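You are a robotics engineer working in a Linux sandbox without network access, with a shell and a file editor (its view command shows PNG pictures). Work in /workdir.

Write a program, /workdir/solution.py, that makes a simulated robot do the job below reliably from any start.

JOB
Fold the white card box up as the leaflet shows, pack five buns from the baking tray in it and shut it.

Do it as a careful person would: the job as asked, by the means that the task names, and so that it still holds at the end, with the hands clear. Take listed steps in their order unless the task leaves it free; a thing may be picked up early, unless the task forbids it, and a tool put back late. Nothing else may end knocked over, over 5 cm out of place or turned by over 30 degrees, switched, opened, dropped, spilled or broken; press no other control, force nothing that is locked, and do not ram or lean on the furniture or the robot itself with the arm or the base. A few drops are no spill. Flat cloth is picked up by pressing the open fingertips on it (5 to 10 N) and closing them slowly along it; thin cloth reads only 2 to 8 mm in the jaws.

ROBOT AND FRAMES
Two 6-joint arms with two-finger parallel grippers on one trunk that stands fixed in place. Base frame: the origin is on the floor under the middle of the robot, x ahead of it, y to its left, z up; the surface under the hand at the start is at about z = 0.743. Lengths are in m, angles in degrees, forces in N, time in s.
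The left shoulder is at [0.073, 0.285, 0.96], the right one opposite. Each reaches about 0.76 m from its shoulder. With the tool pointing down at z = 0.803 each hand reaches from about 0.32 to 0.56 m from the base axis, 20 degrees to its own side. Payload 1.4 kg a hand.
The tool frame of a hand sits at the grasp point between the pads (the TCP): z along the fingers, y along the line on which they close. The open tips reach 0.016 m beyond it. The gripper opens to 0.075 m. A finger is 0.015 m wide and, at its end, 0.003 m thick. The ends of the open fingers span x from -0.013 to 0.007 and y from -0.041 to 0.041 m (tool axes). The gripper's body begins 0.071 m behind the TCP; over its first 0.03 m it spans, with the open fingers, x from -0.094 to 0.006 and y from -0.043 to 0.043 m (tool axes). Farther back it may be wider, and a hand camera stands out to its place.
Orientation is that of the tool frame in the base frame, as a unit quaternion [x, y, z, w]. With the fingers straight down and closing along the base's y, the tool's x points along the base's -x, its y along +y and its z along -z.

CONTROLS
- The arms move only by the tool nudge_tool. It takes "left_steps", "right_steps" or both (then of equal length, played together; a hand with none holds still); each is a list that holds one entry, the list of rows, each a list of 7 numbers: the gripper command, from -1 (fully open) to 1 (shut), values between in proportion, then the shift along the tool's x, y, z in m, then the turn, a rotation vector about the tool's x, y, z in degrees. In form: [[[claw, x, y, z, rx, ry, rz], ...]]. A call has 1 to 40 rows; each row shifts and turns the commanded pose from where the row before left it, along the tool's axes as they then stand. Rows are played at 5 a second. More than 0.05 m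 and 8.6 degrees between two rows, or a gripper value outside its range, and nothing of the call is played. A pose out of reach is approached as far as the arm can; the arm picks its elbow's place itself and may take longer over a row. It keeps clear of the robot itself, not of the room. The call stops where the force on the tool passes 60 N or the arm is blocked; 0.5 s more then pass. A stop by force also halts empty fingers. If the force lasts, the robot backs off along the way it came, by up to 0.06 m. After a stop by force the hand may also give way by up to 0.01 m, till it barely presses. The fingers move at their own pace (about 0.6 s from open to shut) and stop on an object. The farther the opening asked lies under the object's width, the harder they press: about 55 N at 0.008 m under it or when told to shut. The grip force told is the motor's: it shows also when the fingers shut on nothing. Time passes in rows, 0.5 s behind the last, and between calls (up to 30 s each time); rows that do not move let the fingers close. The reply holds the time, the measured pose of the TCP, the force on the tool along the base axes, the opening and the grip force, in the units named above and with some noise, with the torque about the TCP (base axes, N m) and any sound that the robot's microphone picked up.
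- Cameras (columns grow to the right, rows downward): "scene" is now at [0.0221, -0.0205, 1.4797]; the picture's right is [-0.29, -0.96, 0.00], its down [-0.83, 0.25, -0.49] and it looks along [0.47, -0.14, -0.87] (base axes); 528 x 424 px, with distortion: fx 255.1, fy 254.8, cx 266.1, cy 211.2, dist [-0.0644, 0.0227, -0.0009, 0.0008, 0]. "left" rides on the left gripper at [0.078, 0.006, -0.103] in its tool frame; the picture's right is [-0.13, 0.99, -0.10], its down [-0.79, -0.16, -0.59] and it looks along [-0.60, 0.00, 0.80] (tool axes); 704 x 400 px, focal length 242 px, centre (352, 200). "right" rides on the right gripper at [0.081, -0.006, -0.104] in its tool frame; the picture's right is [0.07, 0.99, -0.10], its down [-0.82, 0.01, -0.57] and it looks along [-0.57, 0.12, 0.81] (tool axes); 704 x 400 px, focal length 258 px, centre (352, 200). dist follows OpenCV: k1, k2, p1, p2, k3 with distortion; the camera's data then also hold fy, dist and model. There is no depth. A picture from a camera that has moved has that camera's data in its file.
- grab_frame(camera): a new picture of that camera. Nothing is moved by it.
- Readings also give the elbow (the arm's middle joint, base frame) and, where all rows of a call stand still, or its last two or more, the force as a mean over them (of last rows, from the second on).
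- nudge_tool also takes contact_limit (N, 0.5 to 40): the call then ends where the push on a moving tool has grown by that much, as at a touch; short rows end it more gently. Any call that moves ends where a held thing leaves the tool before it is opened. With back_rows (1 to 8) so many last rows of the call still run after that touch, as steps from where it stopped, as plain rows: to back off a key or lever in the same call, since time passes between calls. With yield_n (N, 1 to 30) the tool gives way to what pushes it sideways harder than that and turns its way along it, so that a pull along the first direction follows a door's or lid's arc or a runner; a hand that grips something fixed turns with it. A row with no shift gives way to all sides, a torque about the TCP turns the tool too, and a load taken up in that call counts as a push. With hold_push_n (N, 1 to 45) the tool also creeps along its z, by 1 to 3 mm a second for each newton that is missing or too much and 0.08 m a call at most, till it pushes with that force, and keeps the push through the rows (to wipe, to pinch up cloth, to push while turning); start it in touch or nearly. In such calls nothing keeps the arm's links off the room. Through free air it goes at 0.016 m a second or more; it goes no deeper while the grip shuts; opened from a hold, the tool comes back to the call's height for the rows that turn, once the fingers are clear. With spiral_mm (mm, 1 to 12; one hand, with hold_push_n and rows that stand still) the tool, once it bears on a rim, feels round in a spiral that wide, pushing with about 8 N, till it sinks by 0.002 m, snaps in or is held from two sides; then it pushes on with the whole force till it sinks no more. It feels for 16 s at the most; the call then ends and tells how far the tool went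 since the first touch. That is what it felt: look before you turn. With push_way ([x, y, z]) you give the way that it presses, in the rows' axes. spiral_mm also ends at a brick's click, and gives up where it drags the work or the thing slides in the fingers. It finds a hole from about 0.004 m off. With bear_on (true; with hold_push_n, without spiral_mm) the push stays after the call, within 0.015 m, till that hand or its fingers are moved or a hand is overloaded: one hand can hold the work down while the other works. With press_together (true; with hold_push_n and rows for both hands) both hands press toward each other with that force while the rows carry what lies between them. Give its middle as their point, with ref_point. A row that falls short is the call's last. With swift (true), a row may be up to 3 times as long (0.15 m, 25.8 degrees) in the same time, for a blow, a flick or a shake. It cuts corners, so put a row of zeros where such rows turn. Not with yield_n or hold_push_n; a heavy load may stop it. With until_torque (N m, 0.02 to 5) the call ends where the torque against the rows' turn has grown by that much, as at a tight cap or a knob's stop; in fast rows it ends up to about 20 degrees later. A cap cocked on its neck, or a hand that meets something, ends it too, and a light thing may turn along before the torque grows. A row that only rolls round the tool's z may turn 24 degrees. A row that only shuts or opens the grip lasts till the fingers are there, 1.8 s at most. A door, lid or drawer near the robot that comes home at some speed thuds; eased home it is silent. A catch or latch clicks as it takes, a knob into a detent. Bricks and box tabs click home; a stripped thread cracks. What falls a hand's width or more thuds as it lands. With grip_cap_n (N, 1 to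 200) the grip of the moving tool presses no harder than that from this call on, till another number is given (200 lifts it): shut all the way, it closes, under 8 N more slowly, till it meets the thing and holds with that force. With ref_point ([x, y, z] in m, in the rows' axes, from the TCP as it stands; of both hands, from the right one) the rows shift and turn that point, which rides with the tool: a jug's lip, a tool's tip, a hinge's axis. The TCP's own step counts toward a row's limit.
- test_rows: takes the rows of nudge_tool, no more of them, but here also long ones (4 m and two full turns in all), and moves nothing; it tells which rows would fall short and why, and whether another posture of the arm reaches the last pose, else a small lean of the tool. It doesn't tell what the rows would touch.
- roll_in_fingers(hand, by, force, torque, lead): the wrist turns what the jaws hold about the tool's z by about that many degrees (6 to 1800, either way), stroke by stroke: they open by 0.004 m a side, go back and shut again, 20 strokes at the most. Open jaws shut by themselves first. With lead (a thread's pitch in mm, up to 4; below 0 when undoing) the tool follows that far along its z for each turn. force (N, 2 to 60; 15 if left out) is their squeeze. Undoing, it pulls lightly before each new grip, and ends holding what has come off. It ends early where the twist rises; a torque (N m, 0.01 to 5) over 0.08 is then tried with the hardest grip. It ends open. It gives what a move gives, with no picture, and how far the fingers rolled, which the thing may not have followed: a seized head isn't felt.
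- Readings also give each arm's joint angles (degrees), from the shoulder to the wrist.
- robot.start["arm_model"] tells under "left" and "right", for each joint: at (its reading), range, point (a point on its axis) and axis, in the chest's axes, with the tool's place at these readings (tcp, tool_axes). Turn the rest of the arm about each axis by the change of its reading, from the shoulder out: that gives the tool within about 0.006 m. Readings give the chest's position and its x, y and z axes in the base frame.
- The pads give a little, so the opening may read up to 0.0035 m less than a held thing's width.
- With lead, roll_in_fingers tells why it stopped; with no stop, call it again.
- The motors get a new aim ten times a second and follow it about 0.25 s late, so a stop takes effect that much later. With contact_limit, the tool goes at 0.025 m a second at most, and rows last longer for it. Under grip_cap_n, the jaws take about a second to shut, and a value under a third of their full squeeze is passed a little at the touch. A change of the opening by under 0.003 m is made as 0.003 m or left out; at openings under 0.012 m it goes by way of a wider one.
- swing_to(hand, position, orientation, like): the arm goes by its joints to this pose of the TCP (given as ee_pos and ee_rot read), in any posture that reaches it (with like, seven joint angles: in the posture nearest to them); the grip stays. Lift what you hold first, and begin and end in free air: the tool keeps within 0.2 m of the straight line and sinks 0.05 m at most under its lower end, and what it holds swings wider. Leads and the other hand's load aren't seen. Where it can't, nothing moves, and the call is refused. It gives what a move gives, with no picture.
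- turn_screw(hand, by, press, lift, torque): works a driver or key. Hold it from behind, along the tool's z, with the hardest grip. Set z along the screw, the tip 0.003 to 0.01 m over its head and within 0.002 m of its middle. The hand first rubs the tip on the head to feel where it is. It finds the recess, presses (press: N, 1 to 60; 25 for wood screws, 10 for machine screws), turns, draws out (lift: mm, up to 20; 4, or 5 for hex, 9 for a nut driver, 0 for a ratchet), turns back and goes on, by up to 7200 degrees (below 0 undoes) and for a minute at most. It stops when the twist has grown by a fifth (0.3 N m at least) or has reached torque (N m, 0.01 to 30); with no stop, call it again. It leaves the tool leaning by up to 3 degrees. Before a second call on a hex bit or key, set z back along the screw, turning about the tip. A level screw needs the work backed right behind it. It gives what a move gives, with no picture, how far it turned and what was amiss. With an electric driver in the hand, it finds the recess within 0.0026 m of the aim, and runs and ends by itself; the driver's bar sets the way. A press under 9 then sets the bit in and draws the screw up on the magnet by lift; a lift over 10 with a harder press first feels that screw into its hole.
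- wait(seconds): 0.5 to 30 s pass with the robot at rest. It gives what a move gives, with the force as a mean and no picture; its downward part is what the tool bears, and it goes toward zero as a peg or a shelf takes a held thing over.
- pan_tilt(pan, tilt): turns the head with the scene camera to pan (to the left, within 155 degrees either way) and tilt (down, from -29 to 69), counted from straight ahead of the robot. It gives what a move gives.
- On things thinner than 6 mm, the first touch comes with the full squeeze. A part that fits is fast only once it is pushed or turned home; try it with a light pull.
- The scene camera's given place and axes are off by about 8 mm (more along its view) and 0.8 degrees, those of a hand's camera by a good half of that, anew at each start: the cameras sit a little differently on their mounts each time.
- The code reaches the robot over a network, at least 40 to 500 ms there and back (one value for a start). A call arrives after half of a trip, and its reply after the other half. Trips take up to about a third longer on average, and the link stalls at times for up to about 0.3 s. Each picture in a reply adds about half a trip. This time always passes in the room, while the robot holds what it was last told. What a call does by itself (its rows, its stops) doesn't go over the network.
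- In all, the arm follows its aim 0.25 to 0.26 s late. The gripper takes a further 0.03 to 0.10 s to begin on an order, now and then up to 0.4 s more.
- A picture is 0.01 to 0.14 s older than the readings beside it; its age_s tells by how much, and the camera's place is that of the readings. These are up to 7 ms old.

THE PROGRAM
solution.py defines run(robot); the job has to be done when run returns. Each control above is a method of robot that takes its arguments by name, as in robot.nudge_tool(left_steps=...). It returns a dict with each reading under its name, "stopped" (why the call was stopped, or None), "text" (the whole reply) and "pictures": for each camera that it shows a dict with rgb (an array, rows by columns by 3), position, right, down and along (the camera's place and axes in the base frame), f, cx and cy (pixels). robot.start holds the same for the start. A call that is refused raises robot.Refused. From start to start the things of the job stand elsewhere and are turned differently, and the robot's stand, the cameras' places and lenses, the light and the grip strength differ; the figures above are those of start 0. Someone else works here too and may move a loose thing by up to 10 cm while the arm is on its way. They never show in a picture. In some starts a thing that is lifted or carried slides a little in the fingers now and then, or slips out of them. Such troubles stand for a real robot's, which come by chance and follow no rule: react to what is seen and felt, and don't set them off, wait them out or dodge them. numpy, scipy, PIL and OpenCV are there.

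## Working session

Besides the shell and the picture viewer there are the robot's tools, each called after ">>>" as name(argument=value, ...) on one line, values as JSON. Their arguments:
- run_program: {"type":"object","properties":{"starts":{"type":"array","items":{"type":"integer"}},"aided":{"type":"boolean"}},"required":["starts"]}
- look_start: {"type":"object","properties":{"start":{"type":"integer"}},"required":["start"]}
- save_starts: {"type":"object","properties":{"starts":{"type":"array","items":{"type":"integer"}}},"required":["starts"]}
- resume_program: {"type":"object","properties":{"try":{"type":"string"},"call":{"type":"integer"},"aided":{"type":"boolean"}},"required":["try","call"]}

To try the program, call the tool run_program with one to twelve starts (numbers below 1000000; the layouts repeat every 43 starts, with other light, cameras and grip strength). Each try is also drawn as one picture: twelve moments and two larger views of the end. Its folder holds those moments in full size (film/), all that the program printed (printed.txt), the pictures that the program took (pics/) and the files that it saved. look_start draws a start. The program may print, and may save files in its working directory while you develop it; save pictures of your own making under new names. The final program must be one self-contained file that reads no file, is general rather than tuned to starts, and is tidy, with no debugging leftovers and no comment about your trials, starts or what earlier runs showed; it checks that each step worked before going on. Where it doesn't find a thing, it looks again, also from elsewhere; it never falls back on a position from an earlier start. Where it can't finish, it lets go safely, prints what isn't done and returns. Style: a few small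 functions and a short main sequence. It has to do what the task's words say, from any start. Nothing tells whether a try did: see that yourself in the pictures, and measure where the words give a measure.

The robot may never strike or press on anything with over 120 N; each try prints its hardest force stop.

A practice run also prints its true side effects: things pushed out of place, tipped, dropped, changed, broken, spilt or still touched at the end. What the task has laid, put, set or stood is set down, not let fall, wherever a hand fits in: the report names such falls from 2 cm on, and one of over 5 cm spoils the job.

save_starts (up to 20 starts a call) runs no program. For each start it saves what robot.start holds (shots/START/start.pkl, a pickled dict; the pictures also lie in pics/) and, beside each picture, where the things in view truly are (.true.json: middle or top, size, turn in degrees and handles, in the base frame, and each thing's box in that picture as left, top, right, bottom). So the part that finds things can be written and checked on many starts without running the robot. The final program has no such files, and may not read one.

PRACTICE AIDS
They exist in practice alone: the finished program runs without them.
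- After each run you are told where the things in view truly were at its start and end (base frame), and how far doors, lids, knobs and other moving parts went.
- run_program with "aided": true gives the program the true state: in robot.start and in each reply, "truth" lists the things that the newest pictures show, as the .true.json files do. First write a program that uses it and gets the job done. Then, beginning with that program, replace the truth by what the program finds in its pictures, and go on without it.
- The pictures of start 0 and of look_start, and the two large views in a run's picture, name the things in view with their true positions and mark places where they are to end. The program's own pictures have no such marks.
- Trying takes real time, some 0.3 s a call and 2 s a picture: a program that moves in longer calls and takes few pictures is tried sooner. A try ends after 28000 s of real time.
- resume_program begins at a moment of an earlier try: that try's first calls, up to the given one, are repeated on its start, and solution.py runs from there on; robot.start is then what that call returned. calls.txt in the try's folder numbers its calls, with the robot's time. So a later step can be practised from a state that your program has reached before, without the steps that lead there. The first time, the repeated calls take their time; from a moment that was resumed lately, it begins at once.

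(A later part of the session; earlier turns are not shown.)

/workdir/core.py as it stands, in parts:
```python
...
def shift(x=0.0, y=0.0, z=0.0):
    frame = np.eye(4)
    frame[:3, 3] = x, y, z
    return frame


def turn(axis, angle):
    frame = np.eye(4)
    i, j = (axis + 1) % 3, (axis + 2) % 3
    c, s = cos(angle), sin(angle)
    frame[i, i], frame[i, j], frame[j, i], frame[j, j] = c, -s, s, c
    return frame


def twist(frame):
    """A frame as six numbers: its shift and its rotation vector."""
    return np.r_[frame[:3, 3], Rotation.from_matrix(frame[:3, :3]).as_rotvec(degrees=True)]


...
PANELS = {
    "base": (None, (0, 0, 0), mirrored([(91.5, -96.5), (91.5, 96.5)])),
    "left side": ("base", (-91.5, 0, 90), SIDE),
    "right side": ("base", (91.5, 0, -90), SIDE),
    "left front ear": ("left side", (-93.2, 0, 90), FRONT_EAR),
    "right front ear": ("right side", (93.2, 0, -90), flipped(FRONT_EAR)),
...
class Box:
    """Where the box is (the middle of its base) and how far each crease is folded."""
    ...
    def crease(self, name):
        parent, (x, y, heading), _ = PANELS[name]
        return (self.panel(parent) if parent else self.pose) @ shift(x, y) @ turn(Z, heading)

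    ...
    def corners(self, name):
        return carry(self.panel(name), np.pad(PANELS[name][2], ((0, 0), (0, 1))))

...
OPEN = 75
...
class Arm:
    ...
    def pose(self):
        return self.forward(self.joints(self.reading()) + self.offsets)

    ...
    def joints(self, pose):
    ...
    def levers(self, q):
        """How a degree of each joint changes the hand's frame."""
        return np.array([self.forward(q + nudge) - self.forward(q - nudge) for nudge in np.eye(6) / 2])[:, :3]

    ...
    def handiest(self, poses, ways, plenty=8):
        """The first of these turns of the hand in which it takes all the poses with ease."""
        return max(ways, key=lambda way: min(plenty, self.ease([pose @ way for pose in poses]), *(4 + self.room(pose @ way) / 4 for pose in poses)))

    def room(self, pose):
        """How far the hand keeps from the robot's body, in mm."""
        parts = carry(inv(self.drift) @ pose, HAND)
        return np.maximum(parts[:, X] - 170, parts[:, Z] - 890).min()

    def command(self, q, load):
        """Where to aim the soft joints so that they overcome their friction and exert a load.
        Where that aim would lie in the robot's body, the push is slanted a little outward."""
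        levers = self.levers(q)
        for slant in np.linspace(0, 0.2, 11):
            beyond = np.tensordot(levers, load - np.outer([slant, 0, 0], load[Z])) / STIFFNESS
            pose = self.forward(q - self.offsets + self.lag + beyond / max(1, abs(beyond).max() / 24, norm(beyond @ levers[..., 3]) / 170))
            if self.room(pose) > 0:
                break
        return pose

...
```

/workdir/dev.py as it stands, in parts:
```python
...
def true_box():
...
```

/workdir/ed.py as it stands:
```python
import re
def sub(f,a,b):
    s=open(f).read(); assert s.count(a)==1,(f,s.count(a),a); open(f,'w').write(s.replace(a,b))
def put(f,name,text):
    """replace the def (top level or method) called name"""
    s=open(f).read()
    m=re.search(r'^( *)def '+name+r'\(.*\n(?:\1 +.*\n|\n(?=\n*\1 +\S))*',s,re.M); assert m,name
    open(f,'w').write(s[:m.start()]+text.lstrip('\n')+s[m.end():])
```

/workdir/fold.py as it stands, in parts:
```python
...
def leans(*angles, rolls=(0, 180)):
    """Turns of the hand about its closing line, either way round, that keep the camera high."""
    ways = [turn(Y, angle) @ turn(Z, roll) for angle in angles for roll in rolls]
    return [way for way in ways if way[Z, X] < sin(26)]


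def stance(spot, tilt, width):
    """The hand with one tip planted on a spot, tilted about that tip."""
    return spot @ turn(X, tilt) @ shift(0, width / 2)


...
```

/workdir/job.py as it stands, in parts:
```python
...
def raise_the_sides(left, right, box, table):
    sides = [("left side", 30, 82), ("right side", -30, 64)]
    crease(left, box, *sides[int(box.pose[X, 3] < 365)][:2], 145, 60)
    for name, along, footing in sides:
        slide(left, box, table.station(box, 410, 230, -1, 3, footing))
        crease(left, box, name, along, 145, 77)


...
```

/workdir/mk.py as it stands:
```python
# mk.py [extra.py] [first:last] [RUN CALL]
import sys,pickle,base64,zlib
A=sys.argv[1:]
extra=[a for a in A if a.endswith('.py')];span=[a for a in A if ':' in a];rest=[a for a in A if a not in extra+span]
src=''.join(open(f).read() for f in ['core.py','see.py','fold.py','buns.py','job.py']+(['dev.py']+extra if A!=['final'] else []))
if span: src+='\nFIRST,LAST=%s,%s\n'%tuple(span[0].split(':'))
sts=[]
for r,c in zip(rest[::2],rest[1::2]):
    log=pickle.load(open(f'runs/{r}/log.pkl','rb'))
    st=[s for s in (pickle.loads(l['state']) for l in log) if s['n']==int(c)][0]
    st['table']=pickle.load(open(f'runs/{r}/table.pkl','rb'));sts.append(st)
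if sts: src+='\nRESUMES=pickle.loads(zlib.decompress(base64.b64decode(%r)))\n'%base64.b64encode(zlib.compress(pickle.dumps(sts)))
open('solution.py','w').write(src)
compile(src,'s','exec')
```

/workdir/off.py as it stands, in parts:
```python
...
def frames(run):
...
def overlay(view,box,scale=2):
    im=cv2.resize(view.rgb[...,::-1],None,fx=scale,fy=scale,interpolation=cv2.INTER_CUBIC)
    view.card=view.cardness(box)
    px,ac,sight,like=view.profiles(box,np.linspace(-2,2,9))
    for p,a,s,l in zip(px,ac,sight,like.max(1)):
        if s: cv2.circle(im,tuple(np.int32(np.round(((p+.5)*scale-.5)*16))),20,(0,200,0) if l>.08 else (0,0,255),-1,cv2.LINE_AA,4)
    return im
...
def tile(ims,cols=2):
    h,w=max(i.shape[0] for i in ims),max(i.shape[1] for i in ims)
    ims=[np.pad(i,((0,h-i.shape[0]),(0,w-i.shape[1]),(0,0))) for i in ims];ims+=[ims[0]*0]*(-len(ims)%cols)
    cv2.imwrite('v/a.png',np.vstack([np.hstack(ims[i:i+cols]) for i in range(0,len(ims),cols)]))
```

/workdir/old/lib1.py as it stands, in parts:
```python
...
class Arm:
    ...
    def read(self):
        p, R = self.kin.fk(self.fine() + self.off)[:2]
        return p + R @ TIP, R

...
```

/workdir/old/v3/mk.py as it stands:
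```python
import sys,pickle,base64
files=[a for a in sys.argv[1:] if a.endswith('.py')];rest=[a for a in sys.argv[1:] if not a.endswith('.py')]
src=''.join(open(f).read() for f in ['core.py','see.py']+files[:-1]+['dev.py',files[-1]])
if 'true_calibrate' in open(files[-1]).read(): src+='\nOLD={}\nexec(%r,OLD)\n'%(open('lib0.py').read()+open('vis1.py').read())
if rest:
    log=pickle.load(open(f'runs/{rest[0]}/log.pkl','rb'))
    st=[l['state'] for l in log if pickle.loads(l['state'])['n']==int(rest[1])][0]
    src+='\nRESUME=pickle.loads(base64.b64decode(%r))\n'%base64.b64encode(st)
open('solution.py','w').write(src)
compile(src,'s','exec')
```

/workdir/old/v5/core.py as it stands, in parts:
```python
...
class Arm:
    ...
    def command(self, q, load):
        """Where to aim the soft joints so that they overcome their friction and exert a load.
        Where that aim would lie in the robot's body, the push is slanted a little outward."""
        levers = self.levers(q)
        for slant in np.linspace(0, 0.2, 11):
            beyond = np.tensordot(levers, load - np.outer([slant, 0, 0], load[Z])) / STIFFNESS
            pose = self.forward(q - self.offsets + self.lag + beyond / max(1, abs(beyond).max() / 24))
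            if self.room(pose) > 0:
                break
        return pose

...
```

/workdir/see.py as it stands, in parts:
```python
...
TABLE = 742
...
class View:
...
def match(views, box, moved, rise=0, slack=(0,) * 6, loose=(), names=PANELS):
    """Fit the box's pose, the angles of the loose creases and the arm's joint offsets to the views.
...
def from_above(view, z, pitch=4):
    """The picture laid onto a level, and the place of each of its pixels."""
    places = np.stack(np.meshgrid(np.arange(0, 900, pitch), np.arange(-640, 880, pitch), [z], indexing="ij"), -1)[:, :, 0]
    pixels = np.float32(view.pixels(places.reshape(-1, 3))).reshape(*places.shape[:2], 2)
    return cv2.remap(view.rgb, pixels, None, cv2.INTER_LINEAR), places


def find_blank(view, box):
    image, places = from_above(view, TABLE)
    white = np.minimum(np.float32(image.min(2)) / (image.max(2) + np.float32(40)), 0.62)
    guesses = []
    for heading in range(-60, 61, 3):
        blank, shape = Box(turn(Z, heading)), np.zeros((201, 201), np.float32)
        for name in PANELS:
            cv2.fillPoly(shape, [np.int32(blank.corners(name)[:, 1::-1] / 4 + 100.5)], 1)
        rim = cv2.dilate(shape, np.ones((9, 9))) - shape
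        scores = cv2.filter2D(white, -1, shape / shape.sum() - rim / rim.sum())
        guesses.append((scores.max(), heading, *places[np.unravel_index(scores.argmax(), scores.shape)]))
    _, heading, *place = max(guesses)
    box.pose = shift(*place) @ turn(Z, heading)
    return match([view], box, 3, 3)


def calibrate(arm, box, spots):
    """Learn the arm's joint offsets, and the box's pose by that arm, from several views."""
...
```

```bash
cd /workdir && python3 - <<'E'
from ed import *
sub('core.py','abs(beyond).max() / 24))','abs(beyond).max() / 24, norm(beyond @ levers[..., 3]) / 170))')
E
cat > t24.py <<'E'
exec(open('off.py').read())
import glob
ims=[]
for d in sorted(glob.glob('runs/08[23]_*')+glob.glob('runs/075_*')):
    run=d[5:]
    for st,cam,arm,pic in frames(run):
        if cam=='scene':
            v=View(pic);box=Box(np.eye(4));s=find_blank(v,box)
            print(run,round(s,2),twist(inv(true_box().pose)@box.pose)[[0,1,2,5]],round(match([v],box,3,3),2),round(match([v],box,10,10),2),twist(inv(true_box().pose)@box.pose)[[0,1,2,5]])
            if s<0.3:
                find_blank(v,box);ims.append(overlay(v,box,3)[300:1000,100:1100])
            break
tile(ims)
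E
python3 t24.py
```

```text
075_start0 0.81 [ 5.  -6.5  8.1  0. ] 0.81 0.81 [ 3.3 -7.4 11.1 -0. ]
075_start10 0.76 [-3.3 -1.6  9.   0. ] 0.75 0.75 [-3.5 -2.5 10.2  0. ]
075_start20 0.63 [  8.6 -10.1   7.8   0.1] 0.63 0.63 [ 9.  -9.7  7.   0.1]
075_start28 0.81 [ -1.3   2.1 -12.6   0.2] 0.82 0.82 [  0.5   2.  -15.2   0.3]
075_start7 0.76 [ 2.3 24.1 11.   0.6] 0.76 0.76 [ 1.9 23.6 11.9  0.6]
075_start8 0.56 [-15.4   3.7   8.2  -0.5] 0.57 0.57 [-18.9   1.1  14.   -0.6]
082_start1 0.83 [ -3.  -15.5  -5.2   0. ] 0.84 0.84 [ -1.2 -13.8  -9.    0. ]
082_start13 0.9 [ 2.9 -2.3  6.1 -0.4] 0.9 0.9 [ 2.7 -2.5  6.5 -0.4]
082_start2 0.76 [-6.3  3.3 -4.   0.2] 0.78 0.78 [-5.3  4.  -6.1  0.2]
082_start37 0.83 [  6.1 -17.5  -5.4   0.6] 0.85 0.85 [ 10.4 -16.7 -11.7   0.6]
083_start0 0.8 [ 5.  -6.5  8.1  0. ] 0.8 0.8 [ 3.2 -7.4 11.2 -0. ]
083_start12 0.15 [-317.5  487.8   -4.8  -56.9] 0.15 0.17 [-306.9  479.4   -5.   -51.2]
083_start2 0.77 [-6.4  3.3 -3.9  0.2] 0.76 0.77 [-5.4  4.  -6.   0.2]
083_start28 0.82 [ -1.1   2.1 -12.5   0.3] 0.82 0.82 [  0.6   2.  -15.    0.3]
083_start33 0.16 [-103.2  341.5    2.8  -59.1] 0.14 0.15 [-101.6  343.5   -1.8  -59.4]
083_start37 0.83 [  6.1 -17.5  -5.4   0.6] 0.85 0.85 [ 10.4 -16.7 -11.7   0.6]
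083_start7 0.77 [ 2.2 23.8 11.2  0.6] 0.77 0.77 [ 2.  23.6 11.6  0.6]
083_start8 0.57 [-15.1   4.1   8.1  -0.4] 0.59 0.59 [-19.    0.6  14.9  -0.5]
```

View /workdir/v/a.png

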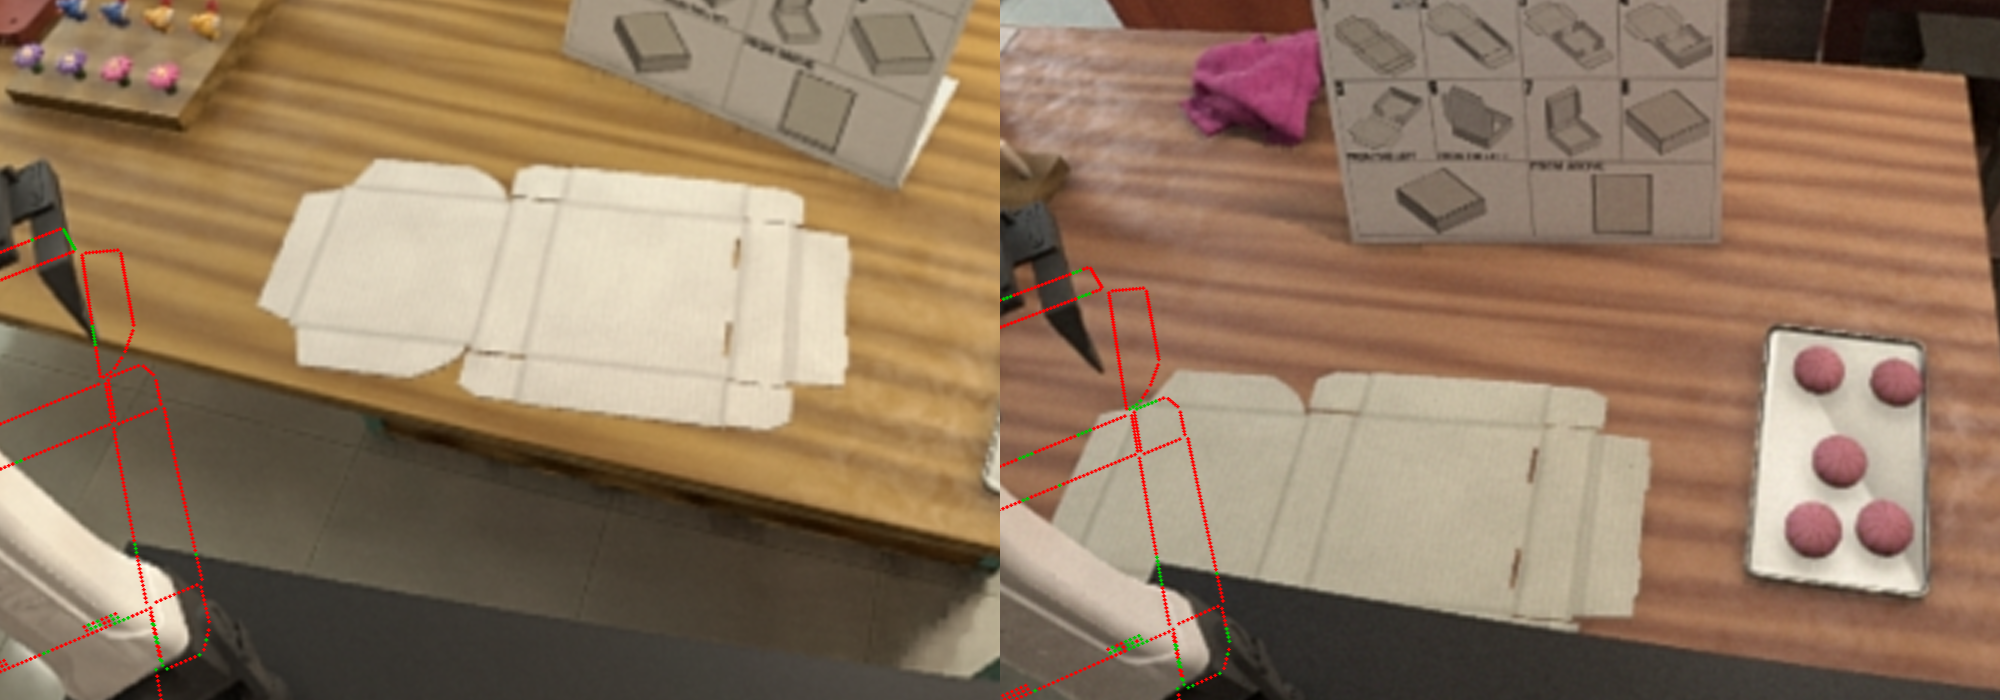

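```bash
cd /workdir && cat lay.py | head -20; ls shots | wc -l; cat > t25.py <<'E'
exec(open('off.py').read())
import glob,os,json
data=[];seen=set()
for d in sorted(glob.glob('runs/0[5-9]*_*'))[::-1]:
    run=d[5:];k=run.split('_')[1]
    if k in seen or not os.path.exists(d+'/log.pkl'): continue
    try:
      for st,cam,arm,pic in frames(run):
        if cam=='scene' and st['n']<12:
            data.append((run,pic,true_box().pose));seen.add(k)
        break
    except Exception as e: pass
from lay import layout
for s in sorted(os.listdir('shots'),key=int):
    S=pickle.load(open(f'shots/{s}/start.pkl','rb'))
    t=[t for t in json.load(open(glob.glob(f'shots/{s}/pics/*scene.true.json')[0])) if t['name']=='white card box'] if 1 else 0
    if t: data.append(('s'+s,S['pictures']['scene'],shift(*np.multiply(1000,t[0]['centre']))@turn(Z,t[0]['yaw'])))
pickle.dump(data,open('blanks.pkl','wb'));print(len(data),len(seen))
E
python3 t25.py
```

```text
import json,glob,numpy as np,cv2
exec(open('core.py').read())
def layout(s):
    T={}
    for f in glob.glob(f'shots/{s}/pics/*.true.json'):
        for t in json.load(open(f))["things"]:
            T[(t['name'],tuple(t.get('centre',[0])))]=t
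    return [t for k,t in T.items() if k[0]=='bun'],[t for k,t in T.items() if k[0]=='baking tray'],[t for k,t in T.items() if k[0]=='white card box']
if __name__=='__main__':
  for s in range(43):
    bs,tr,bx=layout(s)
    B=np.array([b['centre'] for b in bs])*1000
    D=np.linalg.norm(B[:,None]-B[None],axis=2)+np.eye(len(B))*999
    r=np.linalg.norm(B[:,:2]-[60,-300],axis=1)
    f=lambda t:f"{t[0]['centre'][0]*1000:.0f},{t[0]['centre'][1]*1000:.0f},{t[0]['yaw']:.0f}" if t else '-'
    print(s,len(B),'b',f(bx),'t',f(tr),'g',round(D.min()),'r',round(r.min()),round(r.max()),*[round(1000*v) for v in bs[0]['size']],end=' | ' if s%2==0 else '\n')
46Traceback (most recent call last):
  File "/workdir/t25.py", line 16, in <module>
    t=[t for t in json.load(open(glob.glob(f'shots/{s}/pics/*scene.true.json')[0])) if t['name']=='white card box'] if 1 else 0
                                                                                       ~^^^^^^^^
TypeError: string indices must be integers, not 'str'
```

```bash
cd /workdir && sed -i "s/true.json')\[0\])) if/true.json')[0]))['things'] if/" t25.py && python3 t25.py && cat > t26.py <<'E'
exec(open('off.py').read())
data=pickle.load(open('blanks.pkl','rb'))
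def guesses(view,mode):
    image, places = from_above(view, TABLE)
    white = np.minimum(np.float32(image.min(2)) / (image.max(2) + np.float32(40)), 0.62)
    g=np.stack(np.gradient(cv2.GaussianBlur(white,(0,0),1.2)),-1);g=g/(norm(g,axis=2,keepdims=True)+0.01)
    out=[]
    for heading in range(-60, 61, 3):
        blank, shape = Box(turn(Z, heading)), np.zeros((201, 201), np.float32)
        for name in PANELS:
            cv2.fillPoly(shape, [np.int32(blank.corners(name)[:, 1::-1] / 4 + 100.5)], 1)
        if mode==0:
            rim = cv2.dilate(shape, np.ones((9, 9))) - shape
            scores = cv2.filter2D(white, -1, shape / shape.sum() - rim / rim.sum())
        else:
            scores=sum(cv2.filter2D(g[...,k],-1,np.gradient(shape,axis=k)) for k in (0,1))/450
        out.append(scores)
    return np.array(out),places
res=[]
for name,pic,T in data:
    v=View(pic);r=[]
    for mode in (0,1):
        S,P=guesses(v,mode);S=S.max(0);near=norm(P[...,:2]-T[:2,3],axis=2)<50
        r+=[S[near].max(),S[~near].max()]
    res.append((name,r))
for m in (0,2):
    print(*[f"{n}:{r[m]:.2f}/{r[m+1]:.2f}" for n,r in sorted(res,key=lambda x:x[1][m]/x[1][m+1])[:12]])
E
python3 t26.py
```

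```text
58 12
s37:0.10/0.23 s43:0.08/0.18 s22:0.12/0.21 s38:0.08/0.13 s4:0.10/0.14 s30:0.11/0.16 s27:0.14/0.19 s6:0.13/0.18 s0:0.13/0.17 s18:0.15/0.20 s35:0.14/0.17 s24:0.16/0.18
s37:0.20/0.29 s24:0.32/0.32 s43:0.31/0.30 s32:0.32/0.29 s14:0.36/0.28 s33:0.37/0.29 s18:0.45/0.35 s45:0.41/0.32 s27:0.56/0.43 s38:0.36/0.27 s22:0.45/0.33 s1:0.39/0.28
```

```bash
cd /workdir && python3 - <<'E'
from ed import *
put('see.py','find_blank','''
def find_blank(view, box):
    """Search the table for the flat box's outline, white on its inner side."""
    image, places = from_above(view, TABLE)
    white = np.minimum(np.float32(image.min(2)) / (image.max(2) + np.float32(40)), 0.62)
    slopes, guesses = np.gradient(cv2.GaussianBlur(white, (0, 0), 1.2)), []
    slopes /= norm(slopes, axis=0) + 0.01
    for heading in range(-60, 61, 3):
        blank, shape = Box(turn(Z, heading)), np.zeros((201, 201), np.float32)
        for name in PANELS:
            cv2.fillPoly(shape, [np.int32(blank.corners(name)[:, 1::-1] / 4 + 100.5)], 1)
        scores = sum(cv2.filter2D(slope, -1, outline) for slope, outline in zip(slopes, np.gradient(shape)))
        guesses.append((scores.max(), heading, *places[np.unravel_index(scores.argmax(), scores.shape)]))
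    _, heading, *place = max(guesses)
    box.pose = shift(*place) @ turn(Z, heading)
    return match([view], box, 3, 3)
''')
E
cat > t27.py <<'E'
exec(open('off.py').read())
data=pickle.load(open('blanks.pkl','rb'))
out=[]
for name,pic,T in data:
    box=Box(np.eye(4));s=find_blank(View(pic),box);e=twist(inv(T)@box.pose)
    out.append((round(s,2),name,round(norm(e[:2])),round(e[5])))
print(sorted(out)[:14]);print([o for o in out if o[1][0]=='0'])
S=pickle.load(open('shots/7/start.pkl','rb'))
arm=Arm(types.SimpleNamespace(start=S),'left')
for h in (-20,0,17):
  for x in (350,365,377,395,410):
    box=Box(shift(x,260,738)@turn(Z,h));name='left side'
    spot = box.crease(name) @ shift(30, -25, 1.5)
    poses = [stance(spot, -5, OPEN), stance(spot, 0, OPEN) @ shift(z=80), stance(spot, 32, OPEN), stance(spot, 32, 20)]
    way = arm.handiest(poses, [way @ turn(Y, -5) @ shift(-15) for way in leans(0, 10, -10, 20, -20)], 4)
    r=[]
    for tilt in (-3.5,11,32):
        p=stance(box.crease(name) @ shift(30, -17.5, 1.5), tilt, 70) @ way
        push = box.crease(name)[:3, :3] @ [0, -.12*44, -44]
        r+=[round(arm.room(p)),round(arm.room(arm.command(arm.joints(p),np.outer(push,[0, -way[Y, Y] * 35, 0,1]))))]
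    print(h,x,twist(way)[3:].round(),r)
E
python3 t27.py
```

```text
[(np.float64(0.14), 's37', 788, -2), (np.float64(0.15), 's24', 719, -20), (np.float64(0.32), 's32', 31, 0), (np.float64(0.4), 's8', 16, 0), (np.float64(0.43), 's43', 19, 0), (np.float64(0.46), 's14', 8, 0), (np.float64(0.47), 's18', 16, 0), (np.float64(0.47), 's38', 5, 0), (np.float64(0.47), 's5', 7, 0), (np.float64(0.48), 's26', 17, 1), (np.float64(0.48), 's33', 6, 0), (np.float64(0.52), 's11', 9, -1), (np.float64(0.52), 's30', 6, 1), (np.float64(0.52), 's35', 8, 0)]
[(np.float64(0.57), '083_start8', 16, 0), (np.float64(0.77), '083_start7', 24, 1), (np.float64(0.83), '083_start37', 19, 1), (np.float64(0.59), '083_start33', 5, 0), (np.float64(0.82), '083_start28', 2, 0), (np.float64(0.77), '083_start2', 7, 0), (np.float64(0.82), '083_start12', 19, 0), (np.float64(0.8), '083_start0', 8, 0), (np.float64(0.9), '082_start13', 4, 0), (np.float64(0.83), '082_start1', 16, 0), (np.float64(0.63), '075_start20', 13, 0), (np.float64(0.76), '075_start10', 3, 0)]
-20 350 [ 0. -5.  0.] [16, 5, 40, 49, 51, 130]
-20 365 [ 0. -5.  0.] [31, 6, 55, 62, 66, 143]
-20 377 [ 0. -5.  0.] [43, 4, 67, 72, 78, 154]
-20 395 [ 0. -5.  0.] [61, 13, 85, 87, 96, 169]
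-20 410 [ 0. -5.  0.] [76, 26, 100, 100, 111, 181]
0 350 [ 0. -5.  0.] [3, 5, 27, 37, 37, 121]
0 365 [ 0. -5.  0.] [18, 5, 42, 50, 52, 134]
0 377 [ 0. -5.  0.] [30, 2, 54, 60, 64, 143]
0 395 [ 0. -5.  0.] [48, 5, 72, 75, 82, 158]
0 410 [ 0. -5.  0.] [63, 1, 87, 88, 97, 170]
17 350 [0. 5. 0.] [4, 3, 29, 19, 41, 114]
17 365 [  8.  -0. 180.] [11, 6, 35, 44, 46, 126]
17 377 [  8.  -0. 180.] [23, 4, 47, 54, 58, 137]
17 395 [  8.  -0. 180.] [41, 2, 65, 69, 76, 152]
17 410 [  8.  -0. 180.] [56, 8, 80, 82, 91, 164]
```

```bash
cd /workdir && python3 - <<'E'
from ed import *
sub('job.py','box.pose[X, 3] < 365','box.pose[X, 3] < 395')
E
python3 mk.py
```

```text
(no output)
```

>>> run_program(starts=[0,2,7,12,28,33,37], aided=true)

```text
start 0: the program ran to its end; ended at 2147 s after 1719 calls; force stops 0; side effects: none; picture: runs/084_start0/film.png
truly, at the start (base frame, m): white card box middle [0.449, 0.038, 0.744], turned -4.0 degrees; bun middle [0.418, -0.237, 0.759], turned -158.0 degrees; white card box inside top [0.449, 0.04, 0.746], turned -4.0 degrees; bun middle [0.327, -0.416, 0.759], turned 102.0 degrees; bun middle [0.479, -0.296, 0.759], turned 156.0 degrees; bun middle [0.349, -0.343, 0.759], turned -112.0 degrees; bun middle [0.258, -0.351, 0.759], turned -38.0 degrees; baking tray middle [0.371, -0.322, 0.748], turned 125.0 degrees; white card box left side middle [0.333, 0.045, 0.744], turned to 0.0 degrees (shut 90.0, open 0.0); white card box left front ear middle [0.326, -0.077, 0.744], turned to -0.0 degrees (shut 90.0, open 0.0); white card box left back ear middle [0.341, 0.166, 0.744], turned to 0.0 degrees (shut 90.0, open 0.0); white card box front wall middle [0.442, -0.083, 0.744], turned to -0.0 degrees (shut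 90.0, open 0.0); white card box wall top middle [0.44, -0.111, 0.744], turned to -0.0 degrees (shut 90.0, open 0.0); white card box inner wall middle [0.438, -0.138, 0.744], turned to 0.0 degrees (shut 90.0, open 0.0); white card box back wall middle [0.457, 0.159, 0.744], turned to -0.0 degrees (shut 90.0, open 0.0); white card box right side middle [0.565, 0.031, 0.744], turned to 0.0 degrees (shut 90.0, open 0.0)
truly, at the end (base frame, m): white card box middle [0.345, -0.087, 0.744], turned -7.0 degrees; bun middle [0.311, -0.027, 0.758], turned 132.0 degrees; bun middle [0.376, -0.139, 0.758], turned 137.0 degrees; bun middle [0.302, -0.125, 0.758], turned -152.0 degrees; baking tray middle [0.373, -0.326, 0.748], turned 124.0 degrees; white card box wall top middle [0.334, -0.18, 0.794], turned to 85.0 degrees (shut 90.0, open 0.0); white card box front wall middle [0.334, -0.183, 0.769], turned to 89.4 degrees (shut 90.0, open 0.0); white card box inner wall middle [0.335, -0.176, 0.77], turned to 94.1 degrees (shut 90.0, open 0.0)
truly, parts that move: white card box left side turns from 90 (shut) to 0 (open) degrees: 0 at the start, 0 to 137.3 on the way, 89.1 at the end; white card box left front ear turns from 90 (shut) to 0 (open) degrees: -0 at the start, -5.4 to 141.1 on the way, 89.6 at the end; white card box left back ear turns from 90 (shut) to 0 (open) degrees: 0 at the start, -5.4 to 152.2 on the way, 87.5 at the end; white card box front wall turns from 90 (shut) to 0 (open) degrees: -0 at the start, -2.3 to 92.4 on the way, 89.4 at the end; white card box wall top turns from 90 (shut) to 0 (open) degrees: -0 at the start, -1.4 to 85.3 on the way, 85 at the end; white card box inner wall turns from 90 (shut) to 0 (open) degrees: 0 at the start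, 0 to 141 on the way, 94.1 at the end; white card box back wall turns from 90 (shut) to 0 (open) degrees: -0 at the start, -1.1 to 90.5 on the way, 55.3 at the end; white card box right side turns from 90 (shut) to 0 (open) degrees: 0 at the start, 0 to 135.2 on the way, 89 at the end
Trying to fold the wings and the flap: the left arm was stopped on its way.
Trying to shut the lid: the box is not to be seen.
Trying to shut the lid: the box is not to be seen.

start 2: the program ran to its end; ended at 1205 s after 971 calls; force stops 0; side effects: none; picture: runs/084_start2/film.png
truly, at the start (base frame, m): white card box middle [0.338, 0.261, 0.738], turned 18.0 degrees; bun middle [0.283, -0.158, 0.752], turned -118.0 degrees; white card box inside top [0.338, 0.263, 0.739], turned 18.0 degrees; bun middle [0.338, -0.207, 0.752], turned 149.0 degrees; bun middle [0.46, -0.077, 0.752], turned 33.0 degrees; bun middle [0.383, -0.115, 0.752], turned -21.0 degrees; bun middle [0.409, -0.028, 0.752], turned -152.0 degrees; baking tray middle [0.378, -0.099, 0.741], turned 137.0 degrees; white card box left front ear middle [0.265, 0.11, 0.738], turned to -0.0 degrees (shut 90.0, open 0.0); white card box front wall middle [0.375, 0.146, 0.738], turned to -0.0 degrees (shut 90.0, open 0.0); white card box wall top middle [0.383, 0.119, 0.738], turned to -0.0 degrees (shut 90.0, open 0.0); white card box inner wall middle [0.392, 0.093, 0.738], turned to 0.0 degrees (shut 90.0, open 0.0); white card box left side middle [0.228, 0.226, 0.738], turned to 0.0 degrees (shut 90.0, open 0.0); white card box right front ear middle [0.486, 0.18, 0.738], turned to -0.0 degrees (shut 90.0, open 0.0); white card box right side middle [0.449, 0.297, 0.738], turned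 to 0.0 degrees (shut 90.0, open 0.0); white card box left back ear middle [0.191, 0.342, 0.738], turned to 0.0 degrees (shut 90.0, open 0.0)
truly, at the end (base frame, m): white card box middle [0.383, 0.186, 0.738], turned -9.0 degrees; white card box inside top [0.383, 0.188, 0.739], turned -9.0 degrees; white card box left lid wing middle [0.335, 0.437, 0.757], turned to 90.8 degrees (shut 90.0, open 0.0); white card box lid flap middle [0.437, 0.524, 0.753], turned to 48.3 degrees (shut 90.0, open 0.0); white card box lid middle [0.42, 0.42, 0.738], turned to -0.0 degrees (shut 90.0, open 0.0); white card box left back ear middle [0.334, 0.29, 0.763], turned to 86.6 degrees (shut 90.0, open 0.0); white card box back wall middle [0.402, 0.306, 0.738], turned to -0.0 degrees (shut 90.0, open 0.0); white card box right lid wing middle [0.506, 0.41, 0.757], turned to 92.0 degrees (shut 90.0, open 0.0); white card box left side middle [0.292, 0.2, 0.762], turned to 89.2 degrees (shut 90.0, open 0.0); white card box right back ear middle [0.462, 0.269, 0.763], turned to 86.5 degrees (shut 90.0, open 0.0)
truly, parts that move: white card box left front ear turns from 90 (shut) to 0 (open) degrees: -0 at the start, -8 to 140.7 on the way, 89.6 at the end; white card box front wall turns from 90 (shut) to 0 (open) degrees: -0 at the start, -2 to 91.8 on the way, 89.5 at the end; white card box wall top turns from 90 (shut) to 0 (open) degrees: -0 at the start, -0.2 to 80.7 on the way, 80.1 at the end; white card box inner wall turns from 90 (shut) to 0 (open) degrees: 0 at the start, 0 to 140.3 on the way, 99 at the end; white card box left side turns from 90 (shut) to 0 (open) degrees: 0 at the start, 0 to 138.4 on the way, 89.2 at the end; white card box right front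 ear turns from 90 (shut) to 0 (open) degrees: -0 at the start, -5.4 to 141 on the way, 89.6 at the end; white card box right side turns from 90 (shut) to 0 (open) degrees: 0 at the start, 0 to 137.2 on the way, 88.7 at the end; white card box left back ear turns from 90 (shut) to 0 (open) degrees: 0 at the start, -8 to 151.6 on the way, 86.6 at the end
Trying to raise the back wall: the left arm can't reach its work.
Trying to raise the back wall: the left arm can't reach its work.
Trying to raise the back wall: the left arm can't reach its work.

start 7: the program ran to its end; ended at 1363 s after 1110 calls; force stops 0; side effects: none; picture: runs/084_start7/film.png
truly, at the start (base frame, m): white card box middle [0.414, 0.245, 0.733], turned -1.0 degrees; bun middle [0.472, -0.262, 0.748], turned 77.0 degrees; white card box inside top [0.414, 0.246, 0.734], turned -1.0 degrees; bun middle [0.467, -0.172, 0.748], turned -101.0 degrees; bun middle [0.406, -0.224, 0.748], turned 42.0 degrees; bun middle [0.528, -0.089, 0.748], turned -33.0 degrees; bun middle [0.431, -0.041, 0.748], turned 81.0 degrees; white card box front wall middle [0.412, 0.123, 0.733], turned to -0.0 degrees (shut 90.0, open 0.0); white card box left front ear middle [0.296, 0.124, 0.733], turned to -0.0 degrees (shut 90.0, open 0.0); white card box wall top middle [0.412, 0.096, 0.733], turned to -0.0 degrees (shut 90.0, open 0.0); baking tray middle [0.461, -0.153, 0.736], turned -12.0 degrees; white card box inner wall middle [0.412, 0.068, 0.733], turned to 0.0 degrees (shut 90.0, open 0.0); white card box left side middle [0.297, 0.246, 0.733], turned to 0.0 degrees (shut 90.0, open 0.0); white card box right front ear middle [0.528, 0.121, 0.733], turned to -0.0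 degrees (shut 90.0, open 0.0); white card box right side middle [0.53, 0.243, 0.733], turned to 0.0 degrees (shut 90.0, open 0.0); white card box back wall middle [0.415, 0.366, 0.733], turned to -0.0 degrees (shut 90.0, open 0.0)
truly, at the end (base frame, m): white card box middle [0.393, 0.132, 0.733], turned -6.0 degrees; bun middle [0.425, 0.086, 0.747], turned 114.0 degrees; bun middle [0.395, 0.136, 0.772], turned 6.0 degrees; white card box left side middle [0.302, 0.143, 0.757], turned to 88.9 degrees (shut 90.0, open 0.0)
truly, parts that move: white card box front wall turns from 90 (shut) to 0 (open) degrees: -0 at the start, -5 to 90.7 on the way, 89.5 at the end; white card box left front ear turns from 90 (shut) to 0 (open) degrees: -0 at the start, -10.2 to 142.1 on the way, 89.6 at the end; white card box wall top turns from 90 (shut) to 0 (open) degrees: -0 at the start, -0.1 to 82.2 on the way, 80.6 at the end; white card box inner wall turns from 90 (shut) to 0 (open) degrees: 0 at the start, 0 to 145.7 on the way, 98.4 at the end; white card box left side turns from 90 (shut) to 0 (open) degrees: 0 at the start, 0 to 139.5 on the way, 88.9 at the end; white card box right front ear turns from 90 (shut) to 0 (open) degrees: -0 at the start, -6.2 to 140.9 on the way, 89.6 at the end; white card box right side turns from 90 (shut) to 0 (open) degrees: 0 at the start, 0 to 137.5 on the way, 88.7 at the end; white card box back wall turns from 90 (shut) to 0 (open) degrees: -0 at the start, -0.2 to 29.8 on the way, 29.8 at the end
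Trying to pack the buns: a bun is not where it was.
Trying to pack the buns: a bun is not where it was.
Trying to pack the buns: a bun is not where it was.

start 12: the program ran to its end; ended at 2494 s after 1801 calls; force stops 0; side effects: concha broken; picture: runs/084_start12/film.png
truly, at the start (base frame, m): white card box middle [0.513, 0.114, 0.745], turned 1.0 degrees; bun middle [0.351, -0.337, 0.761], turned -146.0 degrees; white card box inside top [0.513, 0.116, 0.746], turned 1.0 degrees; bun middle [0.573, -0.303, 0.761], turned -84.0 degrees; bun middle [0.526, -0.385, 0.761], turned 159.0 degrees; bun middle [0.37, -0.269, 0.761], turned -118.0 degrees; bun middle [0.447, -0.32, 0.761], turned 73.0 degrees; white card box left front ear middle [0.4, -0.011, 0.745], turned to -0.0 degrees (shut 90.0, open 0.0); white card box left side middle [0.397, 0.111, 0.745], turned to 0.0 degrees (shut 90.0, open 0.0); white card box left back ear middle [0.395, 0.232, 0.745], turned to 0.0 degrees (shut 90.0, open 0.0); white card box front wall middle [0.516, -0.007, 0.745], turned to -0.0 degrees (shut 90.0, open 0.0); white card box wall top middle [0.517, -0.035, 0.745], turned to -0.0 degrees (shut 90.0, open 0.0); white card box inner wall middle [0.518, -0.062, 0.745], turned to 0.0 degrees (shut 90.0, open 0.0); white card box back wall middle [0.511, 0.235, 0.745], turned to -0.0 degrees (shut 90.0, open 0.0); white card box left lid wing middle [0.402, 0.352, 0.745], turned to 0.0 degrees (shut 90.0, open 0.0); baking tray middle [0.459, -0.329, 0.749], turned -104.0 degrees
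truly, at the end (base frame, m): white card box middle [0.428, 0.28, 0.745], turned -60.0 degrees; bun middle [0.459, 0.332, 0.786], turned 141.0 degrees; bun middle [0.454, 0.331, 0.76], turned -42.0 degrees; bun middle [0.398, 0.335, 0.759], turned -150.0 degrees; white card box left side middle [0.382, 0.36, 0.77], turned to 89.2 degrees (shut 90.0, open 0.0); white card box left back ear middle [0.48, 0.384, 0.77], turned to 81.5 degrees (shut 90.0, open 0.0); white card box left lid wing middle [0.577, 0.47, 0.816], turned to 78.6 degrees (shut 90.0, open 0.0); baking tray middle [0.459, -0.328, 0.749], turned -104.0 degrees; white card box back wall middle [0.531, 0.339, 0.755], turned to 23.0 degrees (shut 90.0, open 0.0); white card box right back ear middle [0.542, 0.271, 0.77], turned to 87.0 degrees (shut 90.0, open 0.0); white card box right side middle [0.473, 0.2, 0.77], turned to 89.2 degrees (shut 90.0, open 0.0); white card box lid middle [0.625, 0.393, 0.797], turned to -2.0 degrees (shut 90.0, open 0.0)
truly, parts that move: white card box left front ear turns from 90 (shut) to 0 (open) degrees: -0 at the start, -5.5 to 142.3 on the way, 89.6 at the end; white card box left side turns from 90 (shut) to 0 (open) degrees: 0 at the start, 0 to 136.8 on the way, 89.2 at the end; white card box left back ear turns from 90 (shut) to 0 (open) degrees: 0 at the start, -5.5 to 151.1 on the way, 81.5 at the end; white card box front wall turns from 90 (shut) to 0 (open) degrees: -0 at the start, -3.4 to 90.7 on the way, 89.4 at the end; white card box wall top turns from 90 (shut) to 0 (open) degrees: -0 at the start, -1.3 to 91 on the way, 89.7 at the end; white card box inner wall turns from 90 (shut) to 0 (open) degrees: 0 at the start, 0 to 137.5 on the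 way, 89.5 at the end; white card box back wall turns from 90 (shut) to 0 (open) degrees: -0 at the start, -1.3 to 31.8 on the way, 23 at the end; white card box left lid wing turns from 90 (shut) to 0 (open) degrees: 0 at the start, 0 to 154.9 on the way, 78.6 at the end
Trying to pack the buns: the buns do not stay in their places.
Trying to pack the buns: a bun is not where it was.
Trying to pack the buns: a bun is not where it was.

start 28: the program ran to its end; ended at 1993 s after 1355 calls; force stops 0; side effects: bun box hangs over the edge; picture: runs/084_start28/film.png
truly, at the start (base frame, m): white card box middle [0.538, 0.15, 0.745], turned 36.0 degrees; bun middle [0.583, -0.141, 0.76], turned 67.0 degrees; white card box inside top [0.537, 0.151, 0.747], turned 36.0 degrees; bun middle [0.672, -0.111, 0.76], turned -2.0 degrees; bun middle [0.481, -0.098, 0.76], turned -98.0 degrees; bun middle [0.652, -0.204, 0.76], turned 14.0 degrees; bun middle [0.48, -0.166, 0.76], turned 115.0 degrees; white card box left back ear middle [0.373, 0.179, 0.745], turned to 0.0 degrees (shut 90.0, open 0.0); white card box left lid wing middle [0.31, 0.281, 0.745], turned to 0.0 degrees (shut 90.0, open 0.0); white card box left side middle [0.444, 0.081, 0.745], turned to 0.0 degrees (shut 90.0, open 0.0); white card box back wall middle [0.466, 0.248, 0.745], turned to -0.0 degrees (shut 90.0, open 0.0); white card box lid middle [0.398, 0.341, 0.745], turned to -0.0 degrees (shut 90.0, open 0.0); white card box left front ear middle [0.516, -0.017, 0.745], turned to -0.0 degrees (shut 90.0, open 0.0); white card box lid flap middle [0.332, 0.431, 0.745], turned to -0.0 degrees (shut 90.0, open 0.0); white card box right back ear middle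 [0.56, 0.316, 0.745], turned to 0.0 degrees (shut 90.0, open 0.0); white card box front wall middle [0.609, 0.052, 0.745], turned to -0.0 degrees (shut 90.0, open 0.0)
truly, at the end (base frame, m): white card box middle [0.391, 0.139, 0.745], turned -18.0 degrees; bun middle [0.446, 0.183, 0.759], turned -162.0 degrees; white card box inside top [0.391, 0.141, 0.747], turned -18.0 degrees; bun middle [0.375, 0.203, 0.759], turned 52.0 degrees; bun middle [0.423, 0.129, 0.759], turned -117.0 degrees; bun middle [0.653, -0.204, 0.76], turned 14.0 degrees; bun middle [0.672, -0.111, 0.76], turned -2.0 degrees; white card box left lid wing middle [0.369, 0.368, 0.834], turned to 82.2 degrees (shut 90.0, open 0.0); white card box lid flap middle [0.482, 0.43, 0.88], turned to 40.1 degrees (shut 90.0, open 0.0); white card box lid middle [0.456, 0.347, 0.816], turned to -1.7 degrees (shut 90.0, open 0.0); white card box left back ear middle [0.358, 0.249, 0.77], turned to 87.2 degrees (shut 90.0, open 0.0); white card box back wall middle [0.426, 0.251, 0.758], turned to 31.3 degrees (shut 90.0, open 0.0); white card box left side middle [0.303, 0.167, 0.77], turned to 89.0 degrees (shut 90.0, open 0.0); white card box right back ear middle [0.48, 0.21, 0.77], turned to 87.3 degrees (shut 90.0, open 0.0)
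truly, parts that move: white card box left back ear turns from 90 (shut) to 0 (open) degrees: 0 at the start, -6.6 to 151.7 on the way, 87.2 at the end; white card box left lid wing turns from 90 (shut) to 0 (open) degrees: 0 at the start, 0 to 144.4 on the way, 82.2 at the end; white card box left side turns from 90 (shut) to 0 (open) degrees: 0 at the start, 0 to 137.7 on the way, 89 at the end; white card box back wall turns from 90 (shut) to 0 (open) degrees: -0 at the start, -1.5 to 87 on the way, 31.3 at the end; white card box lid turns from 90 (shut) to 0 (open) degrees: -0 at the start, -1.7 to 12.7 on the way, -1.7 at the end; white card box left front ear turns from 90 (shut) to 0 (open) degrees: -0 at the start, -6.7 to 143.1 on the way, 89.6 at the end; white card box lid flap turns from 90 (shut) to 0 (open) degrees: -0 at the start, -0 to 90.5 on the way, 40.1 at the end; white card box right back ear turns from 90 (shut) to 0 (open) degrees: 0 at the start, -3.3 to 151.3 on the way, 87.3 at the end
Trying to lock the front: the tabs did not click home.
Trying to pack the buns: the right arm can't reach its work.
Trying to pack the buns: the right arm can't reach its work.

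start 33: the program ran to its end; ended at 2164 s after 1803 calls; force stops 0; side effects: bun tray tipped; bun tray on the floor; bun tray was pushed out of place; picture: runs/084_start33/film.png
truly, at the start (base frame, m): white card box middle [0.28, 0.274, 0.735], turned 4.0 degrees; bun middle [0.473, -0.156, 0.75], turned 114.0 degrees; white card box inside top [0.28, 0.276, 0.736], turned 4.0 degrees; bun middle [0.317, -0.146, 0.75], turned -9.0 degrees; bun middle [0.378, -0.103, 0.75], turned 118.0 degrees; bun middle [0.477, -0.078, 0.75], turned -139.0 degrees; bun middle [0.307, -0.082, 0.75], turned 109.0 degrees; white card box front wall middle [0.289, 0.153, 0.735], turned to -0.0 degrees (shut 90.0, open 0.0); white card box wall top middle [0.291, 0.125, 0.735], turned to -0.0 degrees (shut 90.0, open 0.0); white card box inner wall middle [0.292, 0.098, 0.735], turned to -0.0 degrees (shut 90.0, open 0.0); white card box right front ear middle [0.404, 0.16, 0.735], turned to -0.0 degrees (shut 90.0, open 0.0); white card box right side middle [0.396, 0.282, 0.735], turned to 0.0 degrees (shut 90.0, open 0.0); white card box back wall middle [0.272, 0.395, 0.735], turned to -0.0 degrees (shut 90.0, open 0.0); baking tray middle [0.394, -0.105, 0.738], turned -90.0 degrees; white card box right back ear middle [0.388, 0.403, 0.735], turned to 0.0 degrees (shut 90.0, open 0.0)
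truly, at the end (base frame, m): white card box middle [0.348, -0.149, 0.735], turned 27.0 degrees; bun middle [0.4, -0.169, 0.749], turned -148.0 degrees; bun middle [0.334, -0.206, 0.749], turned 78.0 degrees; white card box left front ear middle [0.335, -0.261, 0.76], turned to 89.6 degrees (shut 90.0, open 0.0); white card box wall top middle [0.39, -0.232, 0.784], turned to 84.5 degrees (shut 90.0, open 0.0); white card box left side middle [0.266, -0.19, 0.76], turned to 89.3 degrees (shut 90.0, open 0.0); white card box front wall middle [0.392, -0.235, 0.76], turned to 89.4 degrees (shut 90.0, open 0.0); white card box inner wall middle [0.389, -0.229, 0.76], turned to 94.6 degrees (shut 90.0, open 0.0)
truly, parts that move: white card box front wall turns from 90 (shut) to 0 (open) degrees: -0 at the start, -3.2 to 91.9 on the way, 89.4 at the end; white card box wall top turns from 90 (shut) to 0 (open) degrees: -0 at the start, -0.1 to 85.6 on the way, 84.5 at the end; white card box inner wall turns from 90 (shut) to 0 (open) degrees: -0 at the start, -0.4 to 130 on the way, 94.6 at the end; white card box right front ear turns from 90 (shut) to 0 (open) degrees: -0 at the start, -9.3 to 140.4 on the way, 89.6 at the end; white card box right side turns from 90 (shut) to 0 (open) degrees: 0 at the start, 0 to 139 on the way, 88.9 at the end; white card box back wall turns from 90 (shut) to 0 (open) degrees: -0 at the start, -0.2 to 90.5 on the way, 52.7 at the end; white card box right back ear turns from 90 (shut) to 0 (open) degrees: 0 at the start, -9.3 to 151.1 on the way, 87.1 at the end; white card box lid turns from 90 (shut) to 0 (open) degrees: 0 at the start, -1 to 87.4 on the way, 54.9 at the end
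Trying to shut the lid: the box is not to be seen.
Trying to shut the lid: the box is not to be seen.
Trying to shut the lid: the box is not to be seen.

start 37: the program ran to its end; ended at 2159 s after 1599 calls; force stops 0; side effects: bun tray was pushed out of place; bun box hangs over the edge; picture: runs/084_start37/film.png
truly, at the start (base frame, m): white card box middle [0.503, 0.263, 0.732], turned 18.0 degrees; bun middle [0.595, -0.169, 0.746], turned -44.0 degrees; white card box inside top [0.503, 0.265, 0.733], turned 18.0 degrees; bun middle [0.635, -0.246, 0.746], turned 8.0 degrees; bun middle [0.693, -0.196, 0.746], turned 80.0 degrees; bun middle [0.528, -0.106, 0.746], turned -162.0 degrees; bun middle [0.575, -0.05, 0.746], turned 12.0 degrees; white card box left front ear middle [0.431, 0.111, 0.732], turned to -0.0 degrees (shut 90.0, open 0.0); white card box left side middle [0.393, 0.227, 0.732], turned to 0.0 degrees (shut 90.0, open 0.0); white card box front wall middle [0.541, 0.148, 0.732], turned to -0.0 degrees (shut 90.0, open 0.0); white card box wall top middle [0.549, 0.121, 0.732], turned to -0.0 degrees (shut 90.0, open 0.0); white card box inner wall middle [0.558, 0.095, 0.732], turned to 0.0 degrees (shut 90.0, open 0.0); white card box left back ear middle [0.356, 0.342, 0.732], turned to 0.0 degrees (shut 90.0, open 0.0); baking tray middle [0.598, -0.149, 0.735], turned 42.0 degrees; white card box back wall middle [0.466, 0.378, 0.732], turned to -0.0 degrees (shut 90.0, open 0.0)
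truly, at the end (base frame, m): white card box lid flap middle [0.307, 0.212, 0.962], turned to 36.2 degrees (shut 90.0, open 0.0); white card box lid middle [0.305, 0.215, 0.854], turned to 46.9 degrees (shut 90.0, open 0.0); white card box back wall middle [0.313, 0.191, 0.747], turned to 38.9 degrees (shut 90.0, open 0.0)
truly, parts that move: white card box left front ear turns from 90 (shut) to 0 (open) degrees: -0 at the start, -10.4 to 142.2 on the way, 89.6 at the end; white card box left side turns from 90 (shut) to 0 (open) degrees: 0 at the start, 0 to 139.3 on the way, 89.2 at the end; white card box front wall turns from 90 (shut) to 0 (open) degrees: -0 at the start, -2.4 to 91.5 on the way, 89.5 at the end; white card box wall top turns from 90 (shut) to 0 (open) degrees: -0 at the start, -0.2 to 83 on the way, 82 at the end; white card box inner wall turns from 90 (shut) to 0 (open) degrees: 0 at the start, 0 to 135.1 on the way, 97.1 at the end; white card box left back ear turns from 90 (shut) to 0 (open) degrees: 0 at the start, -10.3 to 151.5 on the way, 87.3 at the end; white card box back wall turns from 90 (shut) to 0 (open) degrees: -0 at the start, -0.6 to 90.5 on the way, 38.9 at the end; white card box left lid wing turns from 90 (shut) to 0 (open) degrees: 0 at the start, 0 to 155.2 on the way, 71.4 at the end
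Trying to shut the lid: the box is not to be seen.
Trying to shut the lid: the box is not to be seen.
Trying to shut the lid: the right arm has no room for its work.
```

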